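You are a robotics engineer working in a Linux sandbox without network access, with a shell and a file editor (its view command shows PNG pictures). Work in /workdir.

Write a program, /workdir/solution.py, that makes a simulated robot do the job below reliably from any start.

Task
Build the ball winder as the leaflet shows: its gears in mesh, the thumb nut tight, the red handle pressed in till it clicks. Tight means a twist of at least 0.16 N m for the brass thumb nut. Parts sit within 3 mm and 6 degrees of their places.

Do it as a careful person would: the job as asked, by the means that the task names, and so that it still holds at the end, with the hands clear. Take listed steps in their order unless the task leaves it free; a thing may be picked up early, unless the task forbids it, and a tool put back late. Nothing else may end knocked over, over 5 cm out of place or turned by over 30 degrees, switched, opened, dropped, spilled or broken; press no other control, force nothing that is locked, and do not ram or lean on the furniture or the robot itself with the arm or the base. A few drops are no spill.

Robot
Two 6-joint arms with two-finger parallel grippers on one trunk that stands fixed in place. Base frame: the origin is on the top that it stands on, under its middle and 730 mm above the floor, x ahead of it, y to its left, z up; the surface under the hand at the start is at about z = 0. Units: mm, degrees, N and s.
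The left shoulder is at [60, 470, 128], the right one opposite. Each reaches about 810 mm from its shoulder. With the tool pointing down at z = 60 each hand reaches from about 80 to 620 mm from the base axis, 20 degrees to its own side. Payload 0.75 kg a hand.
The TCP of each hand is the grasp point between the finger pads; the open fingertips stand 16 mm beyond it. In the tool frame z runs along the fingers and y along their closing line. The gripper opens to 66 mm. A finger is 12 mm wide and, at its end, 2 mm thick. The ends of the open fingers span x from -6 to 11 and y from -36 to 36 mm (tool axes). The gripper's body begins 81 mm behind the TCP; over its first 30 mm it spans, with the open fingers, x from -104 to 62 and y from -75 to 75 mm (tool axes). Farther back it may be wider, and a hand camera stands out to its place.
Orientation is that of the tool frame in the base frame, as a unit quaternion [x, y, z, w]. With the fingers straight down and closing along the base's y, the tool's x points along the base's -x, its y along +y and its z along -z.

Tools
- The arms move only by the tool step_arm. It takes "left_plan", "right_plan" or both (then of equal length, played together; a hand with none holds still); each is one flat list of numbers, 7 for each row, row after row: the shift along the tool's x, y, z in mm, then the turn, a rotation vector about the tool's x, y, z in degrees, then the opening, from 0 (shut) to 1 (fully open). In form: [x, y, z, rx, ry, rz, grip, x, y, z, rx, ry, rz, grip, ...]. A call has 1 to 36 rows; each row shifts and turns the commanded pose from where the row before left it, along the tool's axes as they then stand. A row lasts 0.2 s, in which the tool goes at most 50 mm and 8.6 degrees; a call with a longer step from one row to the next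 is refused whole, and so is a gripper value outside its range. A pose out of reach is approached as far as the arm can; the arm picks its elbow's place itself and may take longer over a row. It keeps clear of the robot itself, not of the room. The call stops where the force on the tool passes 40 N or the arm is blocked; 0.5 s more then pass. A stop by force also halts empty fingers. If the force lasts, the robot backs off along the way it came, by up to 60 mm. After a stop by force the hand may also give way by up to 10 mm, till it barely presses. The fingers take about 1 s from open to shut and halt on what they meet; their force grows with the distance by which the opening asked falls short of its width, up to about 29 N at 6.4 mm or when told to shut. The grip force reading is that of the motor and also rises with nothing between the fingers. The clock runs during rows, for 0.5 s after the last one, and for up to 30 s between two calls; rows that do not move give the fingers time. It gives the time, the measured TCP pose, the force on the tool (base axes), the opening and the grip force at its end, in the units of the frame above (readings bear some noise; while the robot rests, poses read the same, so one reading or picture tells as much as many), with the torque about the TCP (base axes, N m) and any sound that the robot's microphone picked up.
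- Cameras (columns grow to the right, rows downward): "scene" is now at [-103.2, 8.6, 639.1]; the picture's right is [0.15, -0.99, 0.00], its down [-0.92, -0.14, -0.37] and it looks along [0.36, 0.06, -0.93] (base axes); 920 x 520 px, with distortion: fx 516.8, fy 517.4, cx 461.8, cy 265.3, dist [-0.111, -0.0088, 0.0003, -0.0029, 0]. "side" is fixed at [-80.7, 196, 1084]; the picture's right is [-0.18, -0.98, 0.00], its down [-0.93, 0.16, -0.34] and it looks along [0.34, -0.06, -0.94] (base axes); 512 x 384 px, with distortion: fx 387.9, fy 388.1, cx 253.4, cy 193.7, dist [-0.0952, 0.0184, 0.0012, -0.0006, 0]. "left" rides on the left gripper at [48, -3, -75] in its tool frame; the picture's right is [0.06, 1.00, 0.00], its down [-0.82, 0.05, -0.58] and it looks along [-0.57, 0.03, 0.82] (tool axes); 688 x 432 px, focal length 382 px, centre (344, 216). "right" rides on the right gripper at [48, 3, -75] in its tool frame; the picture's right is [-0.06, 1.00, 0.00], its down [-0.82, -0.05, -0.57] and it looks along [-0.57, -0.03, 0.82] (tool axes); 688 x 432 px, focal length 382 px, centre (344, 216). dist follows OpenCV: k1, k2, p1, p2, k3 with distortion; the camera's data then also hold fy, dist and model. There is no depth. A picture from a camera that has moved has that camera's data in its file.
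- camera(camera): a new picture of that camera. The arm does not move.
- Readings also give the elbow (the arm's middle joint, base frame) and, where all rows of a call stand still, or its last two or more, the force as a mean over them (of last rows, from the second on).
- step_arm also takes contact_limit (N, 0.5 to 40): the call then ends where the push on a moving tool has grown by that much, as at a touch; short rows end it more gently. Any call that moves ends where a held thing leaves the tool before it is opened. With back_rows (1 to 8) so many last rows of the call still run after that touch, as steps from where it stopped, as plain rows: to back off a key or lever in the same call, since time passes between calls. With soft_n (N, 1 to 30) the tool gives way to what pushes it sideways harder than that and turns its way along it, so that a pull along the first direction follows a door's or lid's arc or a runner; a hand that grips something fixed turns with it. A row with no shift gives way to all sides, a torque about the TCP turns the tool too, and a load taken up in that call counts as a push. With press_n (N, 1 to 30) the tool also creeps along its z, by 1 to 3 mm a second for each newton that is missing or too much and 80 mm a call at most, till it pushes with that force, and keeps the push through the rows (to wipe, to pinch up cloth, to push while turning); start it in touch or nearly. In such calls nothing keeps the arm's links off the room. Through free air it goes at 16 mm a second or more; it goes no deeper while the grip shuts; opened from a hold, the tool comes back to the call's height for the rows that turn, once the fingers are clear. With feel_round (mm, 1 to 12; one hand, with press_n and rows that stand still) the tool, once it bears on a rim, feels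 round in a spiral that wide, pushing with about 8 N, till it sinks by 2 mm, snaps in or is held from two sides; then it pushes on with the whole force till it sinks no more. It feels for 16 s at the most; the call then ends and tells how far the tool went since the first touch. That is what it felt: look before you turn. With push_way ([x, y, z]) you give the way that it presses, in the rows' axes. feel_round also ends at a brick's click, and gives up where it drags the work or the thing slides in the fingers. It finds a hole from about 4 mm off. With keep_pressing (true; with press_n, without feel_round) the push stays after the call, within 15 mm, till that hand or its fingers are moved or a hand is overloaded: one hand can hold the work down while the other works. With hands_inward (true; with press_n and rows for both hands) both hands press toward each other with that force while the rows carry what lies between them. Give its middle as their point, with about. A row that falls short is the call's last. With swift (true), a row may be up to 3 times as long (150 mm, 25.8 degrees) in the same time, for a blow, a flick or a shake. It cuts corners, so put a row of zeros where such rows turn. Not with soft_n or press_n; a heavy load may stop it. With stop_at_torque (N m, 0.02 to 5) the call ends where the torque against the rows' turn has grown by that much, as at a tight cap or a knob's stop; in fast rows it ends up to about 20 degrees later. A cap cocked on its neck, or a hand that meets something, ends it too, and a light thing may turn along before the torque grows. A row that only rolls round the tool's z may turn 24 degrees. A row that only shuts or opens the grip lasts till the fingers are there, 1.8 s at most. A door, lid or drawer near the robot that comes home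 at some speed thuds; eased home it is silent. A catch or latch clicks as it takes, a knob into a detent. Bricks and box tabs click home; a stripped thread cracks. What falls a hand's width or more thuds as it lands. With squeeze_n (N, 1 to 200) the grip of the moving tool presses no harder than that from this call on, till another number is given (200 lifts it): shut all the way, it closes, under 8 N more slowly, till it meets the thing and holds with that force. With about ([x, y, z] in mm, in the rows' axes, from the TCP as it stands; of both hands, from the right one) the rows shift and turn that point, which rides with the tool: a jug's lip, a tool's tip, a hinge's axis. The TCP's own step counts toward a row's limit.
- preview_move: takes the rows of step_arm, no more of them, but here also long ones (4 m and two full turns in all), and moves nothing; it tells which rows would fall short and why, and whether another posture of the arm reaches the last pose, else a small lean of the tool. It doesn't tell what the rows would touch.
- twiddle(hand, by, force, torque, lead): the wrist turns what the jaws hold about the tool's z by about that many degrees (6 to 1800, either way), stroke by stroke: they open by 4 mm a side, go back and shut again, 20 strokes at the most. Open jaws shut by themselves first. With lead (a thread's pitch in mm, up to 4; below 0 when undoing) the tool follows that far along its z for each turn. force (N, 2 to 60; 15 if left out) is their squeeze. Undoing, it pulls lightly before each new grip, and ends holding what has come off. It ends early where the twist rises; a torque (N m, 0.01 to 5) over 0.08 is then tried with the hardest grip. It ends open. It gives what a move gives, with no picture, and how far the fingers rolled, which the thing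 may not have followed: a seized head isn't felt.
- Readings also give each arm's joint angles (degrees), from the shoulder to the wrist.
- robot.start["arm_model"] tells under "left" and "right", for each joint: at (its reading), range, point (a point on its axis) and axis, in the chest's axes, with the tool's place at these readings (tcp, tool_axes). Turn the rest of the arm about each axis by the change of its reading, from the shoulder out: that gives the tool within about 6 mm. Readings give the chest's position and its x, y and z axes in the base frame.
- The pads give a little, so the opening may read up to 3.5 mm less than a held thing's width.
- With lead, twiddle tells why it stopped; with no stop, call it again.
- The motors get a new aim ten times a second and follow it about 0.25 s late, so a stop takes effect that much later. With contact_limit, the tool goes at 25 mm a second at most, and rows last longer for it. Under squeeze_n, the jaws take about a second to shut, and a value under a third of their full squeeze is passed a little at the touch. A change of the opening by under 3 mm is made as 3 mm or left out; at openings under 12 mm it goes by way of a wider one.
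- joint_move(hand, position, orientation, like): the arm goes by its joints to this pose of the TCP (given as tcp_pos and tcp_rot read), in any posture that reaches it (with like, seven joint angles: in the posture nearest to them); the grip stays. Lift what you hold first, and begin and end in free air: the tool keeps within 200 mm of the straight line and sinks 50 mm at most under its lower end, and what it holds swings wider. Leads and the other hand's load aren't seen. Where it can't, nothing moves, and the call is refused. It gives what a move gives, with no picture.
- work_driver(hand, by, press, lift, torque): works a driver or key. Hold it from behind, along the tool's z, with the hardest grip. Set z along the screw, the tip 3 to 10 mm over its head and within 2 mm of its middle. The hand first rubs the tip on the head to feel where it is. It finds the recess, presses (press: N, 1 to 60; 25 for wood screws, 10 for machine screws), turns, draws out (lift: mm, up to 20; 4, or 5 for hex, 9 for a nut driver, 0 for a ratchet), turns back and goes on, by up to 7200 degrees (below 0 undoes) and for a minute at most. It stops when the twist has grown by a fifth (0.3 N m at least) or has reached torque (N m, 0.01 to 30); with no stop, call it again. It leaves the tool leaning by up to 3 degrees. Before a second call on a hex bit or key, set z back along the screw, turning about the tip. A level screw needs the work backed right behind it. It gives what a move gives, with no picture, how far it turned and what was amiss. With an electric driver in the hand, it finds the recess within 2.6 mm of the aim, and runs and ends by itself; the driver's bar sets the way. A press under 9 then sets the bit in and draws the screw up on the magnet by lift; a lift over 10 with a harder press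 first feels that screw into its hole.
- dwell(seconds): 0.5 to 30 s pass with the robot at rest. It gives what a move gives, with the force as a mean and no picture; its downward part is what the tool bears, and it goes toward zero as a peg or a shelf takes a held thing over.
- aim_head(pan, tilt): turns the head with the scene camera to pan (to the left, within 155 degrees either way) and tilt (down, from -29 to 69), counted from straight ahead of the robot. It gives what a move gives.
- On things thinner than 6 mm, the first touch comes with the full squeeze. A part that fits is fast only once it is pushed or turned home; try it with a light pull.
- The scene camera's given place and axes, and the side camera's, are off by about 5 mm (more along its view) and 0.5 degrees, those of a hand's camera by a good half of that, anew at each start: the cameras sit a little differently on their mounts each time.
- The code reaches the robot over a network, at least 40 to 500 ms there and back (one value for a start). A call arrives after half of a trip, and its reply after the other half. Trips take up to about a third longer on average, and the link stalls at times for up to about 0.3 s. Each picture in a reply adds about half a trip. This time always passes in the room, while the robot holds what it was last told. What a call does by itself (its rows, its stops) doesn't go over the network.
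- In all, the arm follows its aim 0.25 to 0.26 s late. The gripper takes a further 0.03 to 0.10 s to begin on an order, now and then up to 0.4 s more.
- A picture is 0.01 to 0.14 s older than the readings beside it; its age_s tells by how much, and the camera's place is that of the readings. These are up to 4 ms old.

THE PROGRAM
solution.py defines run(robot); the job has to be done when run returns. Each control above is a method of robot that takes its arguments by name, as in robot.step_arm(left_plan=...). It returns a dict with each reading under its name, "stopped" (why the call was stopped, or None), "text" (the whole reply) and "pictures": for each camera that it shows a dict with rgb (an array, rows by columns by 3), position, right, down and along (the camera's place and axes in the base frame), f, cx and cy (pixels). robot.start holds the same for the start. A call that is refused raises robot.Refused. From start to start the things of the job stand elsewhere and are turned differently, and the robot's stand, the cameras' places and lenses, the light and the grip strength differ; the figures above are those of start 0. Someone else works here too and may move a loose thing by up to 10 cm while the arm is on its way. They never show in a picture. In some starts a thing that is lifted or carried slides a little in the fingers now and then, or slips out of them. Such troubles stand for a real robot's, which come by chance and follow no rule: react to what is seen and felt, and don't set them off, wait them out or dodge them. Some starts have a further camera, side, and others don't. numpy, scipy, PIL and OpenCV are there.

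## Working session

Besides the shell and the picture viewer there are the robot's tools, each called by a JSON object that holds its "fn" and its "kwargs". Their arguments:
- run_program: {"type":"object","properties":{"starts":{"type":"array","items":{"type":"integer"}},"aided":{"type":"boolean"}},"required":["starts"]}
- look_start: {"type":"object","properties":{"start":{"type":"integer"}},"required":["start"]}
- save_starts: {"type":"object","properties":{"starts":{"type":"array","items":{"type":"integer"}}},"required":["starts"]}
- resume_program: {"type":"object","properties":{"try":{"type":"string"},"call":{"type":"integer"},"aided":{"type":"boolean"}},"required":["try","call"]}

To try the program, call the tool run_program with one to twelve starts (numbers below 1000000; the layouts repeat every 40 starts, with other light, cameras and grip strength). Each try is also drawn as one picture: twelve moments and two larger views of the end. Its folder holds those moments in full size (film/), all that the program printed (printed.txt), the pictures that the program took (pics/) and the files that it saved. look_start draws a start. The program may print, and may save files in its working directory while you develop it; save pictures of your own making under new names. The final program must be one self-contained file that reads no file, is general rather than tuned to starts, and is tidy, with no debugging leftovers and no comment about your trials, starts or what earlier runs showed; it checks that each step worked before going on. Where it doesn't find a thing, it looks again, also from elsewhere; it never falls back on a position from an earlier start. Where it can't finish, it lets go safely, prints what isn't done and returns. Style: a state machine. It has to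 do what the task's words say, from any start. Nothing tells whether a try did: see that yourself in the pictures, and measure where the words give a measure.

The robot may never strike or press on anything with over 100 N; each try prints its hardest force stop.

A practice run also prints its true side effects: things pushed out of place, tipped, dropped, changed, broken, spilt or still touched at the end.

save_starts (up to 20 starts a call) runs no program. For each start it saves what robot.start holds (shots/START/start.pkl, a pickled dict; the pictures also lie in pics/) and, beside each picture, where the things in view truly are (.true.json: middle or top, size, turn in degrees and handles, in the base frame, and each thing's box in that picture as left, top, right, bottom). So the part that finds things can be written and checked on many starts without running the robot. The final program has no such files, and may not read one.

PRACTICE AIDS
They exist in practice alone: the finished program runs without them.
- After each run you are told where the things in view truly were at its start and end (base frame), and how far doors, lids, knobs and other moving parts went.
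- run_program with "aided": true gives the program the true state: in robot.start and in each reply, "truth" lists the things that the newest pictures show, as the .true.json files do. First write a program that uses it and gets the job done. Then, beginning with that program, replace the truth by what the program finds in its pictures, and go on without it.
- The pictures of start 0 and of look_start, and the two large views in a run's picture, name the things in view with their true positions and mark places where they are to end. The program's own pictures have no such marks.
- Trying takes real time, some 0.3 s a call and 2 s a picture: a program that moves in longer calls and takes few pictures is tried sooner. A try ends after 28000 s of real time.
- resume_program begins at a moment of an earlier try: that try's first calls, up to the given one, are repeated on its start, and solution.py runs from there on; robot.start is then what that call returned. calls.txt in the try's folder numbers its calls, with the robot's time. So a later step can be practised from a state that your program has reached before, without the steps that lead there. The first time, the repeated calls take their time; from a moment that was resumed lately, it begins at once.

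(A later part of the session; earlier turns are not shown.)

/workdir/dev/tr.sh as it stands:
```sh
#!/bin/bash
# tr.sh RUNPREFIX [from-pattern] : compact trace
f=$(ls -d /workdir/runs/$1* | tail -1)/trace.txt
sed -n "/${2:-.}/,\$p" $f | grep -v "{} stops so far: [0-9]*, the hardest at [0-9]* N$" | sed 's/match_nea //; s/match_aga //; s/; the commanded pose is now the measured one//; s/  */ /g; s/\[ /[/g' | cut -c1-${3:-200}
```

```bash
cd /workdir; grep -h -B3 "SETBACK the small gear is not in" runs/027_start{6,10}/trace.txt | cut -c1-160; echo; for s in 3 4; do grep -n -B6 -A2 -i "stopped\|force on\|blocked" runs/027_start$s/trace.txt | grep -v "stops so far" | cut -c1-220 | head -30; echo; done
```

```text
== verify [43] t=101.4 real=233 small gear left
   [44] pic 15 l  d=0.2/0.1 at [ -2.1   2.9 109.7] w 39.8
      match_aga small gear q0.18 [ 0.1  2.5 37.7] tilt 0.5 yaw 79.7
   SETBACK the small gear is not in its seat
--
== verify [43] t=88.6 real=198 small gear left
   [44] pic 15 l  d=0.2/0.0 at [ -0.7   4.9 105.6] w 39.8
      match_aga small gear q0.21 [ 0.3  2.2 37.7] tilt 1.4 yaw 81.1
   SETBACK the small gear is not in its seat

283-   [249] roll 310 Tz 0.06 j6 157.0 F [-0.2, 3.2, -7.0]
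284-   [253] settle 2x [0.1 0.1 0.5] F [3.5, 11.2, 0.3]
285-   [256] roll 310 Tz 0.03 j6 157.0 F [-1.8, -1.8, -6.2]
286-   [259] pic 63 r LOOSE d=0.0/0.0 at [ -1.2 -76.8  90.6] w 38.2
287-      match_aga thumb nut q0.50 [ -2.1 -77.7  73.5] tilt 0.6 yaw -20.0
288-   [262] settle 3x [-0.1 -0.2  0.8] F [-1.8, -12.0, -1.0]
289:   [264 t=580.3] step_arm {'stop_at_torque': 0.12} stopped in row 11 (right hand): the torque grew by the amount asked; the commanded pose is now the measured one
290-   [264] roll 310 Tz -0.1 j6 -70.0 F [0.9, -0.1, 0.0]
291-   [266] roll -82 Tz 0.0 j6 -153.0 F [-1.1, -7.3, -2.2]
--
339-   [304] roll 150 Tz 0.01 j6 153.0 F [0.5, 3.8, 4.9]
340-   [307] pic 75 r LOOSE d=0.0/0.0 at [ -2.1 -74.9  91.6] w 38.2
341-      match_aga thumb nut q0.54 [ -0.2 -74.6  72.4] tilt 0.1 yaw -0.1
342-   [308] settle 1x [ 0.4 -0.9 -1.2] F [-3.6, -12.3, -1.6]
343-   [310] roll 210 Tz 0.07 j6 153.0 F [-2.4, -7.4, 0.0]
344-   [315] settle 3x [-0.2  0.6 -0.8] F [-0.6, -6.5, -4.5]
345:   [317 t=715.9] step_arm {'stop_at_torque': 0.12} stopped in row 28 (right hand): the torque grew by the amount asked; the commanded pose is now the measured one
346-   [317] roll 209 Tz -0.24 j6 151.0 F [-1.2, -1.9, 0.9]
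347-   [320] pic 76 r LOOSE d=0.0/0.0 at [ -0.2 -74.4  91.7] w 38.2
--
371-      match_lyi handle q0.50 [ 32.6 355.9   4.4] tilt 84.8 yaw 58.4
372-      find_part handle q0.65 [ 36.2 354.1   3.2] tilt 88.2 yaw 57.4
373-   [338] settle 2x [-1.2 -0.8  0.1] F [1.1, -0.7, -6.9]
374-   [339] pic 82 l  d=1.1/0.3 at [ 67.5 332.9  36.8] w 31.9
375-      match_lyi handle q0.61 [ 35.  354.5   7.8] tilt 90.7 yaw 58.7
376-== take [339] t=766.2 real=1337 handle left
377:   [342 t=774.1] step_arm {} stopped in row 2 (left hand): the force on the tool passed its limit at 44 N (the readings are from after the stop); the commanded pose is now the measured one
378-   [342] settle 1x [ 7.6 -0.5  0.3] F [0.8, -3.7, 6.6]
379-   [345] pic 83 l LOOSE d=0.0/0.0 at [ 50.  343.9  45.9] w 11.1

251-   [234] roll 239 Tz 0.02 j6 -87.0 F [3.0, -22.6, 2.4]
252-   [240] settle 4x [-1.   0.5 -1.1] F [-0.1, 1.1, -7.1]
253-   [242] roll 239 Tz 0.06 j6 -87.0 F [1.2, -7.9, -3.1]
254-   [245] pic 54 l  d=0.1/0.0 at [ -1.3 -74.5  94.2] w 38.2
255-      match_aga thumb nut q0.62 [ -0.5 -74.4  71.2] tilt 0.2 yaw 40.0
256-   [246] settle 1x [ 0.1 -1.2 -1.5] F [-2.3, 11.4, 0.7]
257:   [248 t=416.0] step_arm {'stop_at_torque': 0.12} stopped in row 27 (left hand): the torque grew by the amount asked; the commanded pose is now the measured one
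258-   [248] roll 240 Tz -0.29 j6 -51.0 F [0.8, -4.8, 1.1]
259-   [251] pic 55 l  d=0.1/0.0 at [  0.1 -74.5  91.7] w 38.2
--
334-   [312] pic 69 overview True [0.1 0.4 0. ]
335-      find_part yarn guide q0.92 [105.4 244.7  10.9] tilt 0.7 yaw -0.9
336-== choose [312] t=536.2 real=794 yarn guide right
337-== approach [312] t=536.2 real=794 yarn guide left
338-   [314] pic 70 l  d=1.0/0.2 at [ 86.8 227.9 130.3] w 32.8
339-      match_lyi yarn guide q0.72 [105.  244.6  10.8] tilt 0.7 yaw -0.9
340:   [315 t=542.0] step_arm {} stopped in row 3 (left hand): the force on the tool passed its limit at 61 N (the readings are from after the stop); the commanded pose is now the measured one
341-   [317] settle 2x [0.4 0.9 0.7] F [-2.9, 3.0, -7.0]
342-   [318] pic 71 l  d=0.5/0.0 at [ 99.8 245.1  93.4] w 32.8
```

```bash
cd /workdir && bash dev/tr.sh 027_start6 "DROP yarn" 130 | grep -v "settle\|== route\|== recover" | head -95
```

```text
 DROP yarn guide share 0.23
 SETBACK imitated slip
== survey [341] t=709.0 real=1147 yarn guide left
 [343] pic 83 overview True [-1.8 -0.6 -0.8]
 find_part yarn guide q0.55 [85.6 205. 25.7] tilt 67.7 yaw 43.6
== search [343] t=712.9 real=1169 yarn guide left
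 [345] pic 84 l d=0.3/0.1 at [30.1 173.8 130.4] w 65.5
 find_part yarn guide q0.54 [231.8 134.7 -1.5] tilt 78.1 yaw -153.7
 [347] pic 85 l d=0.8/0.1 at [75.5 205.4 127.9] w 65.5
 find_part yarn guide q0.61 [87.7 207.6 27.8] tilt 94.7 yaw -60.0
== choose [347] t=750.6 real=1235 yarn guide left
== approach [347] t=750.6 real=1242 yarn guide left
 [349] pic 86 l d=0.3/0.1 at [63.8 189.3 103.1] w 32.4
 match_lyi yarn guide q0.24 [86.6 205. 26. ] tilt 68.5 yaw 50.3
 find_part yarn guide q0.52 [90.2 207.9 35.6] tilt 97.3 yaw -59.2
 [351] pic 87 l d=0.5/0.1 at [65.9 188.6 64.7] w 32.4
 match_lyi yarn guide q0.50 [90.1 207.7 34.1] tilt 97.5 yaw -60.0
== take [351] t=795.7 real=1288 yarn guide left
 SETBACK the fingers missed the yarn guide
== survey [356] t=806.0 real=1294 yarn guide left
 [358] pic 88 overview True [-1.8 -0.6 -0.8]
 find_part yarn guide q0.74 [84. 203.6 19.5] tilt 82.6 yaw -32.2
== search [358] t=813.4 real=1320 yarn guide left
 [360] pic 89 l d=1.0/0.2 at [39.6 203.6 129.1] w 65.5
 find_part yarn guide q0.54 [86.9 208.7 24.6] tilt 96.2 yaw -50.5
 [362] pic 90 l d=0.1/0.1 at [23.7 177.5 129.7] w 65.5
 find_part yarn guide q0.58 [84.8 206.3 18. ] tilt 90.3 yaw 135.4
== choose [362] t=851.9 real=1383 yarn guide left
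== approach [362] t=851.9 real=1389 yarn guide left
 [364] pic 91 l d=0.3/0.1 at [64.7 188.3 90. ] w 32.6
 match_lyi yarn guide q0.46 [85.2 203.1 19.8] tilt 82.9 yaw -33.5
 [366] pic 92 l d=0.2/0.1 at [65.7 188.2 57.1] w 32.6
 match_lyi yarn guide q0.68 [84. 202. 21.] tilt 78.8 yaw -22.8
== take [366] t=877.3 real=1411 yarn guide left
 [371 t=887.9] step_arm {} stopped in row 3 (left hand): the held thing left the tool
 SETBACK the yarn guide slipped out
== survey [373] t=891.0 real=1424 yarn guide left
 [375] pic 93 overview True [-1.8 -0.7 -0.8]
 find_part yarn guide q0.63 [83.3 201.8 18.1] tilt 72.5 yaw 15.0
== search [375] t=896.2 real=1440 yarn guide left
 [377] pic 94 l d=0.0/0.0 at [23.5 176.2 131.8] w 66.0
 find_part yarn guide q0.48 [-14.6 127.9 48.9] tilt 96.4 yaw 96.7
 [379] pic 95 l d=0.2/0.0 at [76.3 203.6 129.2] w 66.0
 find_part yarn guide q0.65 [87.5 206.8 26.5] tilt 93.7 yaw -55.9
== choose [379] t=930.3 real=1497 yarn guide left
== approach [379] t=930.3 real=1504 yarn guide left
 [381] pic 96 l d=0.1/0.0 at [44.1 175.4 100.2] w 33.1
 match_lyi yarn guide q0.28 [84.2 201.8 20.6] tilt 77.4 yaw 4.6
 [384] pic 97 l d=0.1/0.1 at [41.6 171.2 62.9] w 33.1
 match_lyi yarn guide q0.30 [84.3 201.5 18.6] tilt 74.6 yaw 9.0
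== take [384] t=967.3 real=1533 yarn guide left
 SETBACK the fingers missed the yarn guide
== survey [389] t=978.4 real=1539 yarn guide left
 [391] pic 98 overview True [-1.8 -0.7 -0.8]
 find_part yarn guide q0.72 [84.7 203.4 18.2] tilt 84.3 yaw -33.3
== search [391] t=986.1 real=1554 yarn guide left
 [393] pic 99 l d=0.6/0.1 at [40.7 213.4 131.5] w 66.0
 find_part yarn guide q0.41 [36.9 172.8 15.5] tilt 81.2 yaw 147.3
 [395] pic 100 l d=0.0/0.0 at [21.7 176.4 129.6] w 66.0
 find_part yarn guide q0.46 [-8.6 131.5 49.5] tilt 107.3 yaw 65.5
 [397] pic 101 l d=0.7/0.1 at [-41.6 270.7 131.8] w 66.0
 find_part yarn guide q0.74 [85.4 207.6 18.2] tilt 89.7 yaw -51.5
== choose [397] t=1031.7 real=1626 yarn guide left
== approach [397] t=1031.7 real=1630 yarn guide left
 [399] pic 102 l d=0.1/0.1 at [46.4 178.8 83.5] w 33.1
 match_lyi yarn guide q0.41 [86.6 205.7 19.6] tilt 91.1 yaw -53.4
 [401] pic 103 l d=0.0/0.0 at [49.8 176.5 53.6] w 33.1
 match_lyi yarn guide q0.50 [87. 206. 18.3] tilt 92.8 yaw -54.0
== take [401] t=1068.3 real=1655 yarn guide left
 [406] pic 104 l d=0.2/0.0 at [49.4 178.6 54.1] w 12.5
 yarn guide q0.29 [86.2 207.3 44.4] tilt 92.5 yaw -53.2
== set_down [406] t=1076.8 real=1662 yarn guide left
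== survey [412] t=1094.8 real=1685 yarn guide left
 [414] pic 105 overview True [-1.8 -0.8 -0.8]
 find_part yarn guide q0.82 [102.5 -59.5 19.7] tilt 91.8 yaw 178.2
== search [414] t=1100.3 real=1690 yarn guide left
 [416] pic 106 r d=0.3/0.2 at [94.8 -59.3 119.2] w 66.0
 find_part yarn guide q0.72 [104.7 -60.3 19.8] tilt 93.3 yaw -179.6
== choose [416] t=1106.1 real=1708 yarn guide left
== approach [416] t=1106.1 real=1711 yarn guide right
 [418] pic 107 r d=0.4/0.2 at [104. -31.3 83.9] w 33.1
 match_lyi yarn guide q0.56 [104.4 -59.3 18.5] tilt 93.3 yaw -179.8
 [420] pic 108 r d=0.5/0.1 at [104.1 -30.6 52. ] w 33.1
 match_lyi yarn guide q0.57 [104.8 -58.6 17.7] tilt 93.0 yaw -179.5
== take [420] t=1128.7 real=1729 yarn guide right
 [425] pic 109 r LOOSE d=0.0/0.0 at [103.6 -28.5 57. ] w 12.5
 yarn guide q0.43 [103.5 -58.5 46.4] tilt 92.7 yaw 180.0
== hand_over [425] t=1136.9 real=1736 yarn guide right
 [427] pic 110 r d=1.1/0.3 at [64.6 -40.3 185.2] w 12.5
 yarn guide q0.17 [60.2 -51.7 155.7] tilt 44.2 yaw 148.0
 [430] pic 111 l d=0.9/0.2 at [84. 20.1 229.8] w 39.4
 yarn guide q0.01 [60.3 -52.3 156.5] tilt 45.6 yaw 148.5
 [432] pic 112 l d=0.8/0.0 at [80.8 4.4 213.5] w 39.4
 yarn guide q0.02 [59. -51.6 156.6] tilt 44.8 yaw 148.0
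 SETBACK the left hand does not see the yarn guide
```

```bash
cd /workdir && python3 dev/show.py 027_start6 "[83,84,85,86,87,88,104,108,109,110,111,112]" 3 0.85
```

```text
(no output)
```

View /workdir/view/a.png

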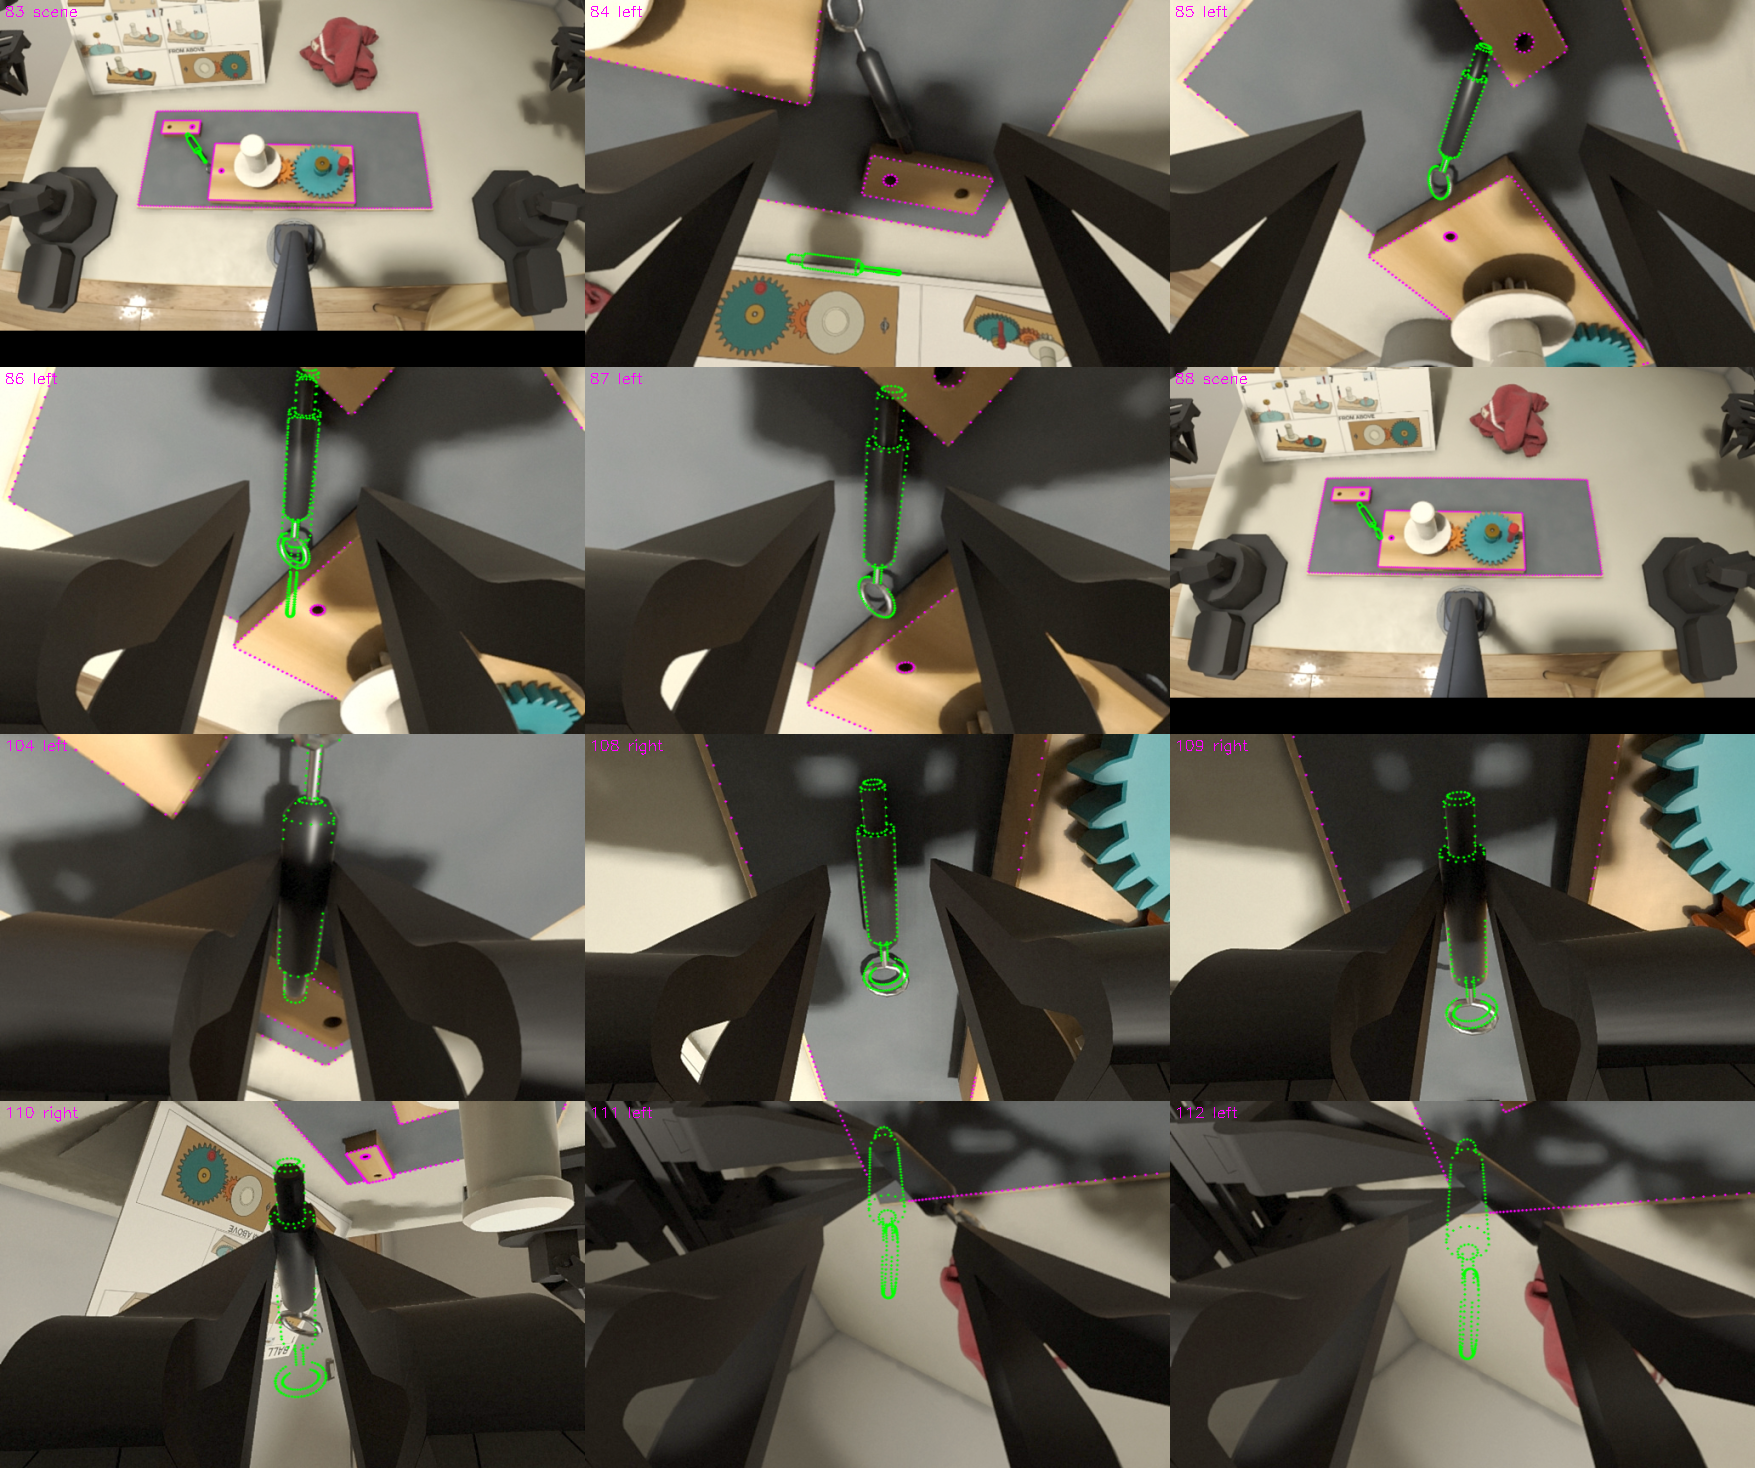

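```bash
cd /workdir; wc src/*.py; cat src/0_head.py src/a_geometry.py src/b_edges.py
```

```text
   17    88   553 src/0_head.py
   79   256  2123 src/a_geometry.py
  219  1433 10961 src/b_edges.py
  179  1286  9812 src/c_things.py
  299  2020 15087 src/d_sight.py
  104   765  5657 src/e_arm.py
  249  1320 11803 src/f_hand.py
   98   522  4667 src/g_bench.py
  246  1848 13057 src/h_plans.py
  548  2878 25520 src/i_job.py
 2038 12416 99240 total
"""Builds the ball winder: gear, spindle, crank wheel, thumb nut, handle and yarn guide.

Lengths are in mm and angles in degrees. Poses are 4 x 4 matrices in the kit's frame, whose
origin lies on the table under the middle of the winder's base, with y along the base.
"""
from collections import namedtuple
from contextlib import suppress
from itertools import product

import cv2
import numpy as np
from scipy.linalg import block_diag
from scipy.spatial.transform import Rotation

UP = np.array([0.0, 0.0, 1.0])
FULL_OPENING = 66.0
TIGHT_TWIST = 0.16
# ---------------------------------------------------------------- poses

def unit(v):
    v = np.asarray(v, float)
    return v / np.maximum(np.linalg.norm(v, axis=-1, keepdims=True), 1e-12)


def frame(shift=(0, 0, 0), turn=(0, 0, 0)):
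    """A 4 x 4 pose from a shift in mm and a rotation vector in degrees."""
    pose = np.eye(4)
    pose[:3, :3] = cv2.Rodrigues(np.radians(np.asarray(turn, float)))[0]
    pose[:3, 3] = shift
    return pose


def inverse(pose):
    back = np.eye(4)
    back[:3, :3] = pose[:3, :3].T
    back[:3, 3] = -pose[:3, :3].T @ pose[:3, 3]
    return back


def carry(pose, points):
    return np.asarray(points, float) @ pose[:3, :3].T + pose[:3, 3]


def turn_of(pose):
    return Rotation.from_matrix(pose[:3, :3]).as_rotvec(degrees=True)


def twist_of(pose):
    return np.r_[pose[:3, 3], turn_of(pose)]


def nudged(pose, twist):
    """The pose shifted and turned along its own axes."""
    return pose @ frame(twist[:3], twist[3:])


def shifted(pose, shift):
    """The pose shifted along the outer axes."""
    return frame(shift) @ pose


def raised(pose, level):
    """The pose lifted to a level, if it lies below that."""
    return shifted(pose, max(level - pose[2, 3], 0) * UP)


def backed(pose, distance):
    """The pose drawn back along its own z."""
    return pose @ frame(-distance * UP)


def wrap(angle, period=360.0):
    return (angle + period / 2) % period - period / 2


def bearing(v):
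    return float(np.degrees(np.arctan2(v[1], v[0])))


def heading(angle):
    return np.array([np.cos(np.radians(angle)), np.sin(np.radians(angle)), 0.0])


def angle_between(a, b):
    return float(np.degrees(np.arccos(np.clip(unit(a) @ unit(b), -1, 1))))


def swing(a, b):
    """The shortest turn that takes direction a to direction b."""
    return frame(turn=unit(np.cross(a, b)) * angle_between(a, b))


def hand_pose(place, yaw, tilt=0.0, roll=0.0):
    """Fingers down, the hand camera looking towards yaw; tilt lifts its view."""
    return (frame(place, (0, 0, yaw)) @ frame(turn=(0, -tilt, 0))
            @ frame(turn=(roll, 0, 0)) @ np.diag([-1.0, 1, -1, 1]))
# ---------------------------------------------------------------- outlines
# An outline is an array with a row for each sample of an edge: its point, its
# direction, the way out of the face, and the face's colour against what is
# beside it (all zero: any contrast will do).

ANY = (0.0, 0.0, 0.0)
DARK = (-0.58, -0.58, -0.58)
WARM = (0.62, 0.15, -0.77)
TEAL = (-0.82, 0.38, 0.44)
RED = (0.82, -0.41, -0.41)
ORANGE = (0.72, -0.05, -0.69)
WHITE = (0.1, 0.4, 0.9)


def samples(points, along, out, tone):
    return np.hstack([np.broadcast_to(np.asarray(column, float), np.shape(points))
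                      for column in (points, along, out, tone)])


def line(a, b, out, tone, step=4.0):
    a, b = np.asarray(a, float), np.asarray(b, float)
    count = max(int(np.linalg.norm(b - a) / step), 1)
    share = (np.arange(count)[:, None] + 0.5) / count
    return samples(a + share * (b - a), unit(b - a), out, tone)


def ring(centre, radius, tone, count=24):
    angle = np.arange(count) * 2 * np.pi / count
    out = np.c_[np.cos(angle), np.sin(angle), 0 * angle]
    return samples(np.asarray(centre, float) + radius * out, np.cross(UP, out), out, tone)


def rectangle(half_x, half_y, z, tone, step=4.0):
    corners = np.array([[half_x, half_y, z], [-half_x, half_y, z],
                        [-half_x, -half_y, z], [half_x, -half_y, z]])
    return np.vstack([line(a, b, unit(np.cross(b - a, UP)), tone, step)
                      for a, b in zip(corners, np.roll(corners, -1, 0))])


def flanks(eye, low, high, tone, step=3.0, axis=(0.0, 0.0)):
    """The two outlines of a cone from low to high, each (radius, z), seen from eye."""
    (r0, z0), (r1, z1) = low, high
    foot = np.array([axis[0], axis[1], 0.0])
    eye = eye - foot
    radius = r0 + (r1 - r0) * (eye[2] - z0) / (z1 - z0)
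    distance = np.hypot(eye[0], eye[1])
    if abs(radius) > 0.9 * distance:
        return np.zeros((0, 12))
    spread = np.degrees(np.arccos(radius / distance))
    outs = [heading(bearing(eye) + side * spread) for side in (-1, 1)]
    return np.vstack([line(foot + r0 * out + z0 * UP, foot + r1 * out + z1 * UP, out, tone, step)
                      for out in outs])


def moved(pose, outline):
    turned = outline[:, :9].reshape(-1, 3, 3) @ pose[:3, :3].T
    turned[:, 0] += pose[:3, 3]
    return np.hstack([turned.reshape(-1, 9), outline[:, 9:]])


class Shot:
    """A picture with its lens; `blocked` marks the pixels that the fingers cover."""

    def __init__(self, picture):
        self.rgb = cv2.GaussianBlur(picture["rgb"].astype(np.float32), (0, 0), 0.7)
        self.height, self.width = self.rgb.shape[:2]
        self.focal = np.array([picture["f"], picture.get("fy", picture["f"])], float)
        self.centre = np.array([picture["cx"], picture["cy"]], float) - 0.5
        self.dist = np.asarray(picture.get("dist", np.zeros(5)), float)
        u, _, v = np.linalg.svd(np.c_[picture["right"], picture["down"], picture["along"]])
        self.pose = frame(picture["position"])
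        self.pose[:3, :3] = u @ v
        self.blocked = np.zeros((self.height, self.width), np.uint8)
        self.anchored, self.blurred = False, {}

    def project(self, points):
        """Pixels of points given in the camera's own frame."""
        flat = points[..., :2] / np.maximum(points[..., 2:], 5.0)
        if self.dist.any():
            k1, k2, p1, p2, k3 = self.dist
            x, y = flat[..., 0], flat[..., 1]
            r2 = np.minimum(x * x + y * y, 1.6)
            gain = 1 + r2 * (k1 + r2 * (k2 + r2 * k3))
            flat = np.stack([x * gain + 2 * p1 * x * y + p2 * (r2 + 2 * x * x),
                             y * gain + p1 * (r2 + 2 * y * y) + 2 * p2 * x * y], -1)
        return flat * self.focal + self.centre

    def pixels(self, points):
        return self.project(carry(inverse(self.pose), points))

    def rays(self, pixels):
        flat = (np.asarray(pixels, float).reshape(-1, 1, 2) - self.centre) / self.focal
        flat = cv2.undistortPoints(flat, np.eye(3), self.dist).reshape(-1, 2)
        return np.c_[flat, np.ones(len(flat))] @ self.pose[:3, :3].T

    def on_level(self, pixels, z):
        rays, eye = self.rays(pixels), self.pose[:3, 3]
        return eye + rays * ((z - eye[2]) / np.minimum(rays[:, 2], -0.05))[:, None]

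    def sees(self, points, margin=3):
        u, v = np.round(self.project(points)).astype(int).T
        seen = ((points[:, 2] > 20) & (u >= margin) & (u < self.width - margin)
                & (v >= margin) & (v < self.height - margin))
        seen[seen] = self.blocked[v[seen], u[seen]] == 0
        return seen

    def colours(self, pixels):
        grid = pixels.reshape(len(pixels), -1, 2).astype(np.float32)
        found = cv2.remap(self.rgb, grid, None, cv2.INTER_LINEAR, borderMode=cv2.BORDER_REPLICATE)
        return found.reshape(pixels.shape[:-1] + (3,))

    def across(self, outline):
        """Pixels of an outline (camera frame), with the normals that point out of its faces."""
        at = self.project(outline[:, :3])
        along = unit(self.project(outline[:, :3] + 0.1 * outline[:, 3:6]) - at)
        out = self.project(outline[:, :3] + 0.1 * outline[:, 6:9]) - at
        normal = np.c_[along[:, 1], -along[:, 0]]
        return at, normal * np.where(np.sum(normal * out, 1) < 0, -1, 1)[:, None]

    def contrast(self, outline, reach):
        """How well each offset along the normals shows the edge, and the colour steps there."""
        at, normal = self.across(outline)
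        steps = np.arange(-reach - 2, reach + 3)[None, :, None]
        track = at[:, None] + steps * normal[:, None]
        side = np.c_[-normal[:, 1], normal[:, 0]][:, None]
        colour = sum(self.colours(track + k * side) for k in (-1.3, 0, 1.3)) / 3
        level = np.log(colour + 10)
        rise = level[:, :-2] - level[:, 2:]
        tone = outline[:, None, 9:]
        score = np.where(tone.any(2), np.sum(rise * tone, 2), 0.6 * np.linalg.norm(rise, axis=2))
        return at, normal, score, colour[:, :-2] - colour[:, 2:]

    def seek(self, outline, reach):
        """For each sample: the nearest edge's pixel, the normal, and how clear it is (0 to 1)."""
        at, normal, score, steps = self.contrast(outline, reach)
        rows = np.arange(len(at))
        offsets = np.arange(-reach, reach + 1)
        peaks = (score[:, 1:-1] >= score[:, :-2]) & (score[:, 1:-1] >= score[:, 2:])
        best = np.argmax(score[:, 1:-1] * peaks * np.exp(-0.5 * (offsets / (0.7 * reach)) ** 2), 1) + 1
        clear = np.clip((score[rows, best] - 0.025) / 0.06, 0, 1) * peaks[rows, best - 1]
        slope = np.sum(steps * unit(steps[rows, best])[:, None], 2)
        near = np.clip(best[:, None] + np.arange(-1, 2), 1, 2 * reach + 1)
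        best = near[rows, np.argmax(slope[rows[:, None], near], 1)]
        before, top, after = (slope[rows, best + k] for k in (-1, 0, 1))
        fine = np.clip(0.5 * (after - before) / np.maximum(2 * top - before - after, 1e-3), -0.7, 0.7)
        return at + (best - reach - 1 + fine)[:, None] * normal, normal, clear

    def best_shift(self, outline, reach):
        """The shift in pixels that lays an outline best on the picture's edges, and its score."""
        outline = outline[::1 + len(outline) // 150]
        at, normal = self.across(outline)
        step = 1 + reach // 12
        offsets = np.arange(-reach, reach + 1, step)
        u = np.clip(np.round(at[:, :1]).astype(int) + offsets, 0, self.width - 1)
        v = np.clip(np.round(at[:, 1:]).astype(int) + offsets, 0, self.height - 1)
        slope = self.slope(max(0.7 * step, 1.5))[v[:, :, None], u[:, None, :]]
        weights = (-outline[:, 9:, None] * normal[:, None, :]).reshape(-1, 6).astype(np.float32)
        votes = np.tanh(np.einsum("nvuk,nk->nvu", slope, weights) / 0.1).mean(0)
        votes = votes * (1 - 0.05 * (offsets[:, None] ** 2 + offsets ** 2) / reach ** 2)
        row, column = np.unravel_index(np.argmax(votes), votes.shape)
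        return np.array([offsets[column], offsets[row]], float), float(votes[row, column])

    def slope(self, blur):
        """How the colours change to the right and downward, at this scale in pixels."""
        if blur not in self.blurred:
            level = cv2.GaussianBlur(np.log(self.rgb + 10), (0, 0), blur) * blur / 6
            slope = np.stack([cv2.Sobel(level, cv2.CV_32F, 1, 0), cv2.Sobel(level, cv2.CV_32F, 0, 1)], -1)
            slope[self.blocked > 0] = 0
            self.blurred[blur] = slope.reshape(self.height, self.width, 6)
        return self.blurred[blur]


def slopes(function, x, step=0.05):
    """A function's value at x and its Jacobian."""
    value = function(x)
    return value, np.stack([(function(x + step * e) - value) / step for e in np.eye(len(x))], -1)


Fit = namedtuple("Fit", "x covariance support count evidence")


def fit_outlines(views, covariance, reaches=(8, 5, 3, 2), search=0):
    """Finds the parameters x (zero before, with this covariance) that lay outlines on edges.

    A view is (shot, place, outline): place(x) is a thing's pose in the camera's frame, and
    outline(pose) gives its unhidden samples. With search, each view is first slid over the picture.
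    """
    prior = np.linalg.inv(covariance)
    x = np.zeros(len(prior))
    for reach in ([0] if search else []) + list(reaches):
        rows, misses, clears = [], [], []
        for shot, place, outline in views:
            pose = place(x)
            own = outline(pose)
            own = own[shot.sees(carry(pose, own[:, :3]))]
            if len(own) < 4:
                continue
            at, jacobian = slopes(lambda y: shot.project(carry(place(y), own[:, :3])), x)
            if reach:
                target, normal, clear = shot.seek(moved(pose, own), reach)
                rows.append(np.einsum("ni,nik->nk", normal, jacobian))
                misses.append(np.sum((target - at) * normal, 1))
                clears.append(clear)
            else:
                shift, _ = shot.best_shift(moved(pose, own), search)
                rows.append(jacobian.reshape(-1, len(x)))
                misses.append(np.tile(shift, len(own)))
                clears.append(np.full(2 * len(own), 1.0 / len(own)))
        if not rows:
            return Fit(x, np.asarray(covariance), 0.0, 0, np.zeros_like(prior))
        rows, misses, clears = np.vstack(rows), np.concatenate(misses), np.concatenate(clears)
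        step = np.zeros(len(x))
        for scale in (max(reach, 1) * np.array([1.0, 0.6, 0.4, 0.3, 0.25]) if reach else [1e3]):
            weight = clears / (1 + ((misses - rows @ step) / scale) ** 2) ** 2 / max(reach / 3, 1) ** 2
            evidence = rows.T @ (rows * weight[:, None])
            step = np.linalg.solve(evidence + prior, rows.T @ (weight * misses) - prior @ x)
        x = x + step
    count = float(np.sum(clears * (np.abs(misses - rows @ step) < 1.0)))
    return Fit(x, np.linalg.inv(evidence + prior), count / len(clears), count, evidence)
```

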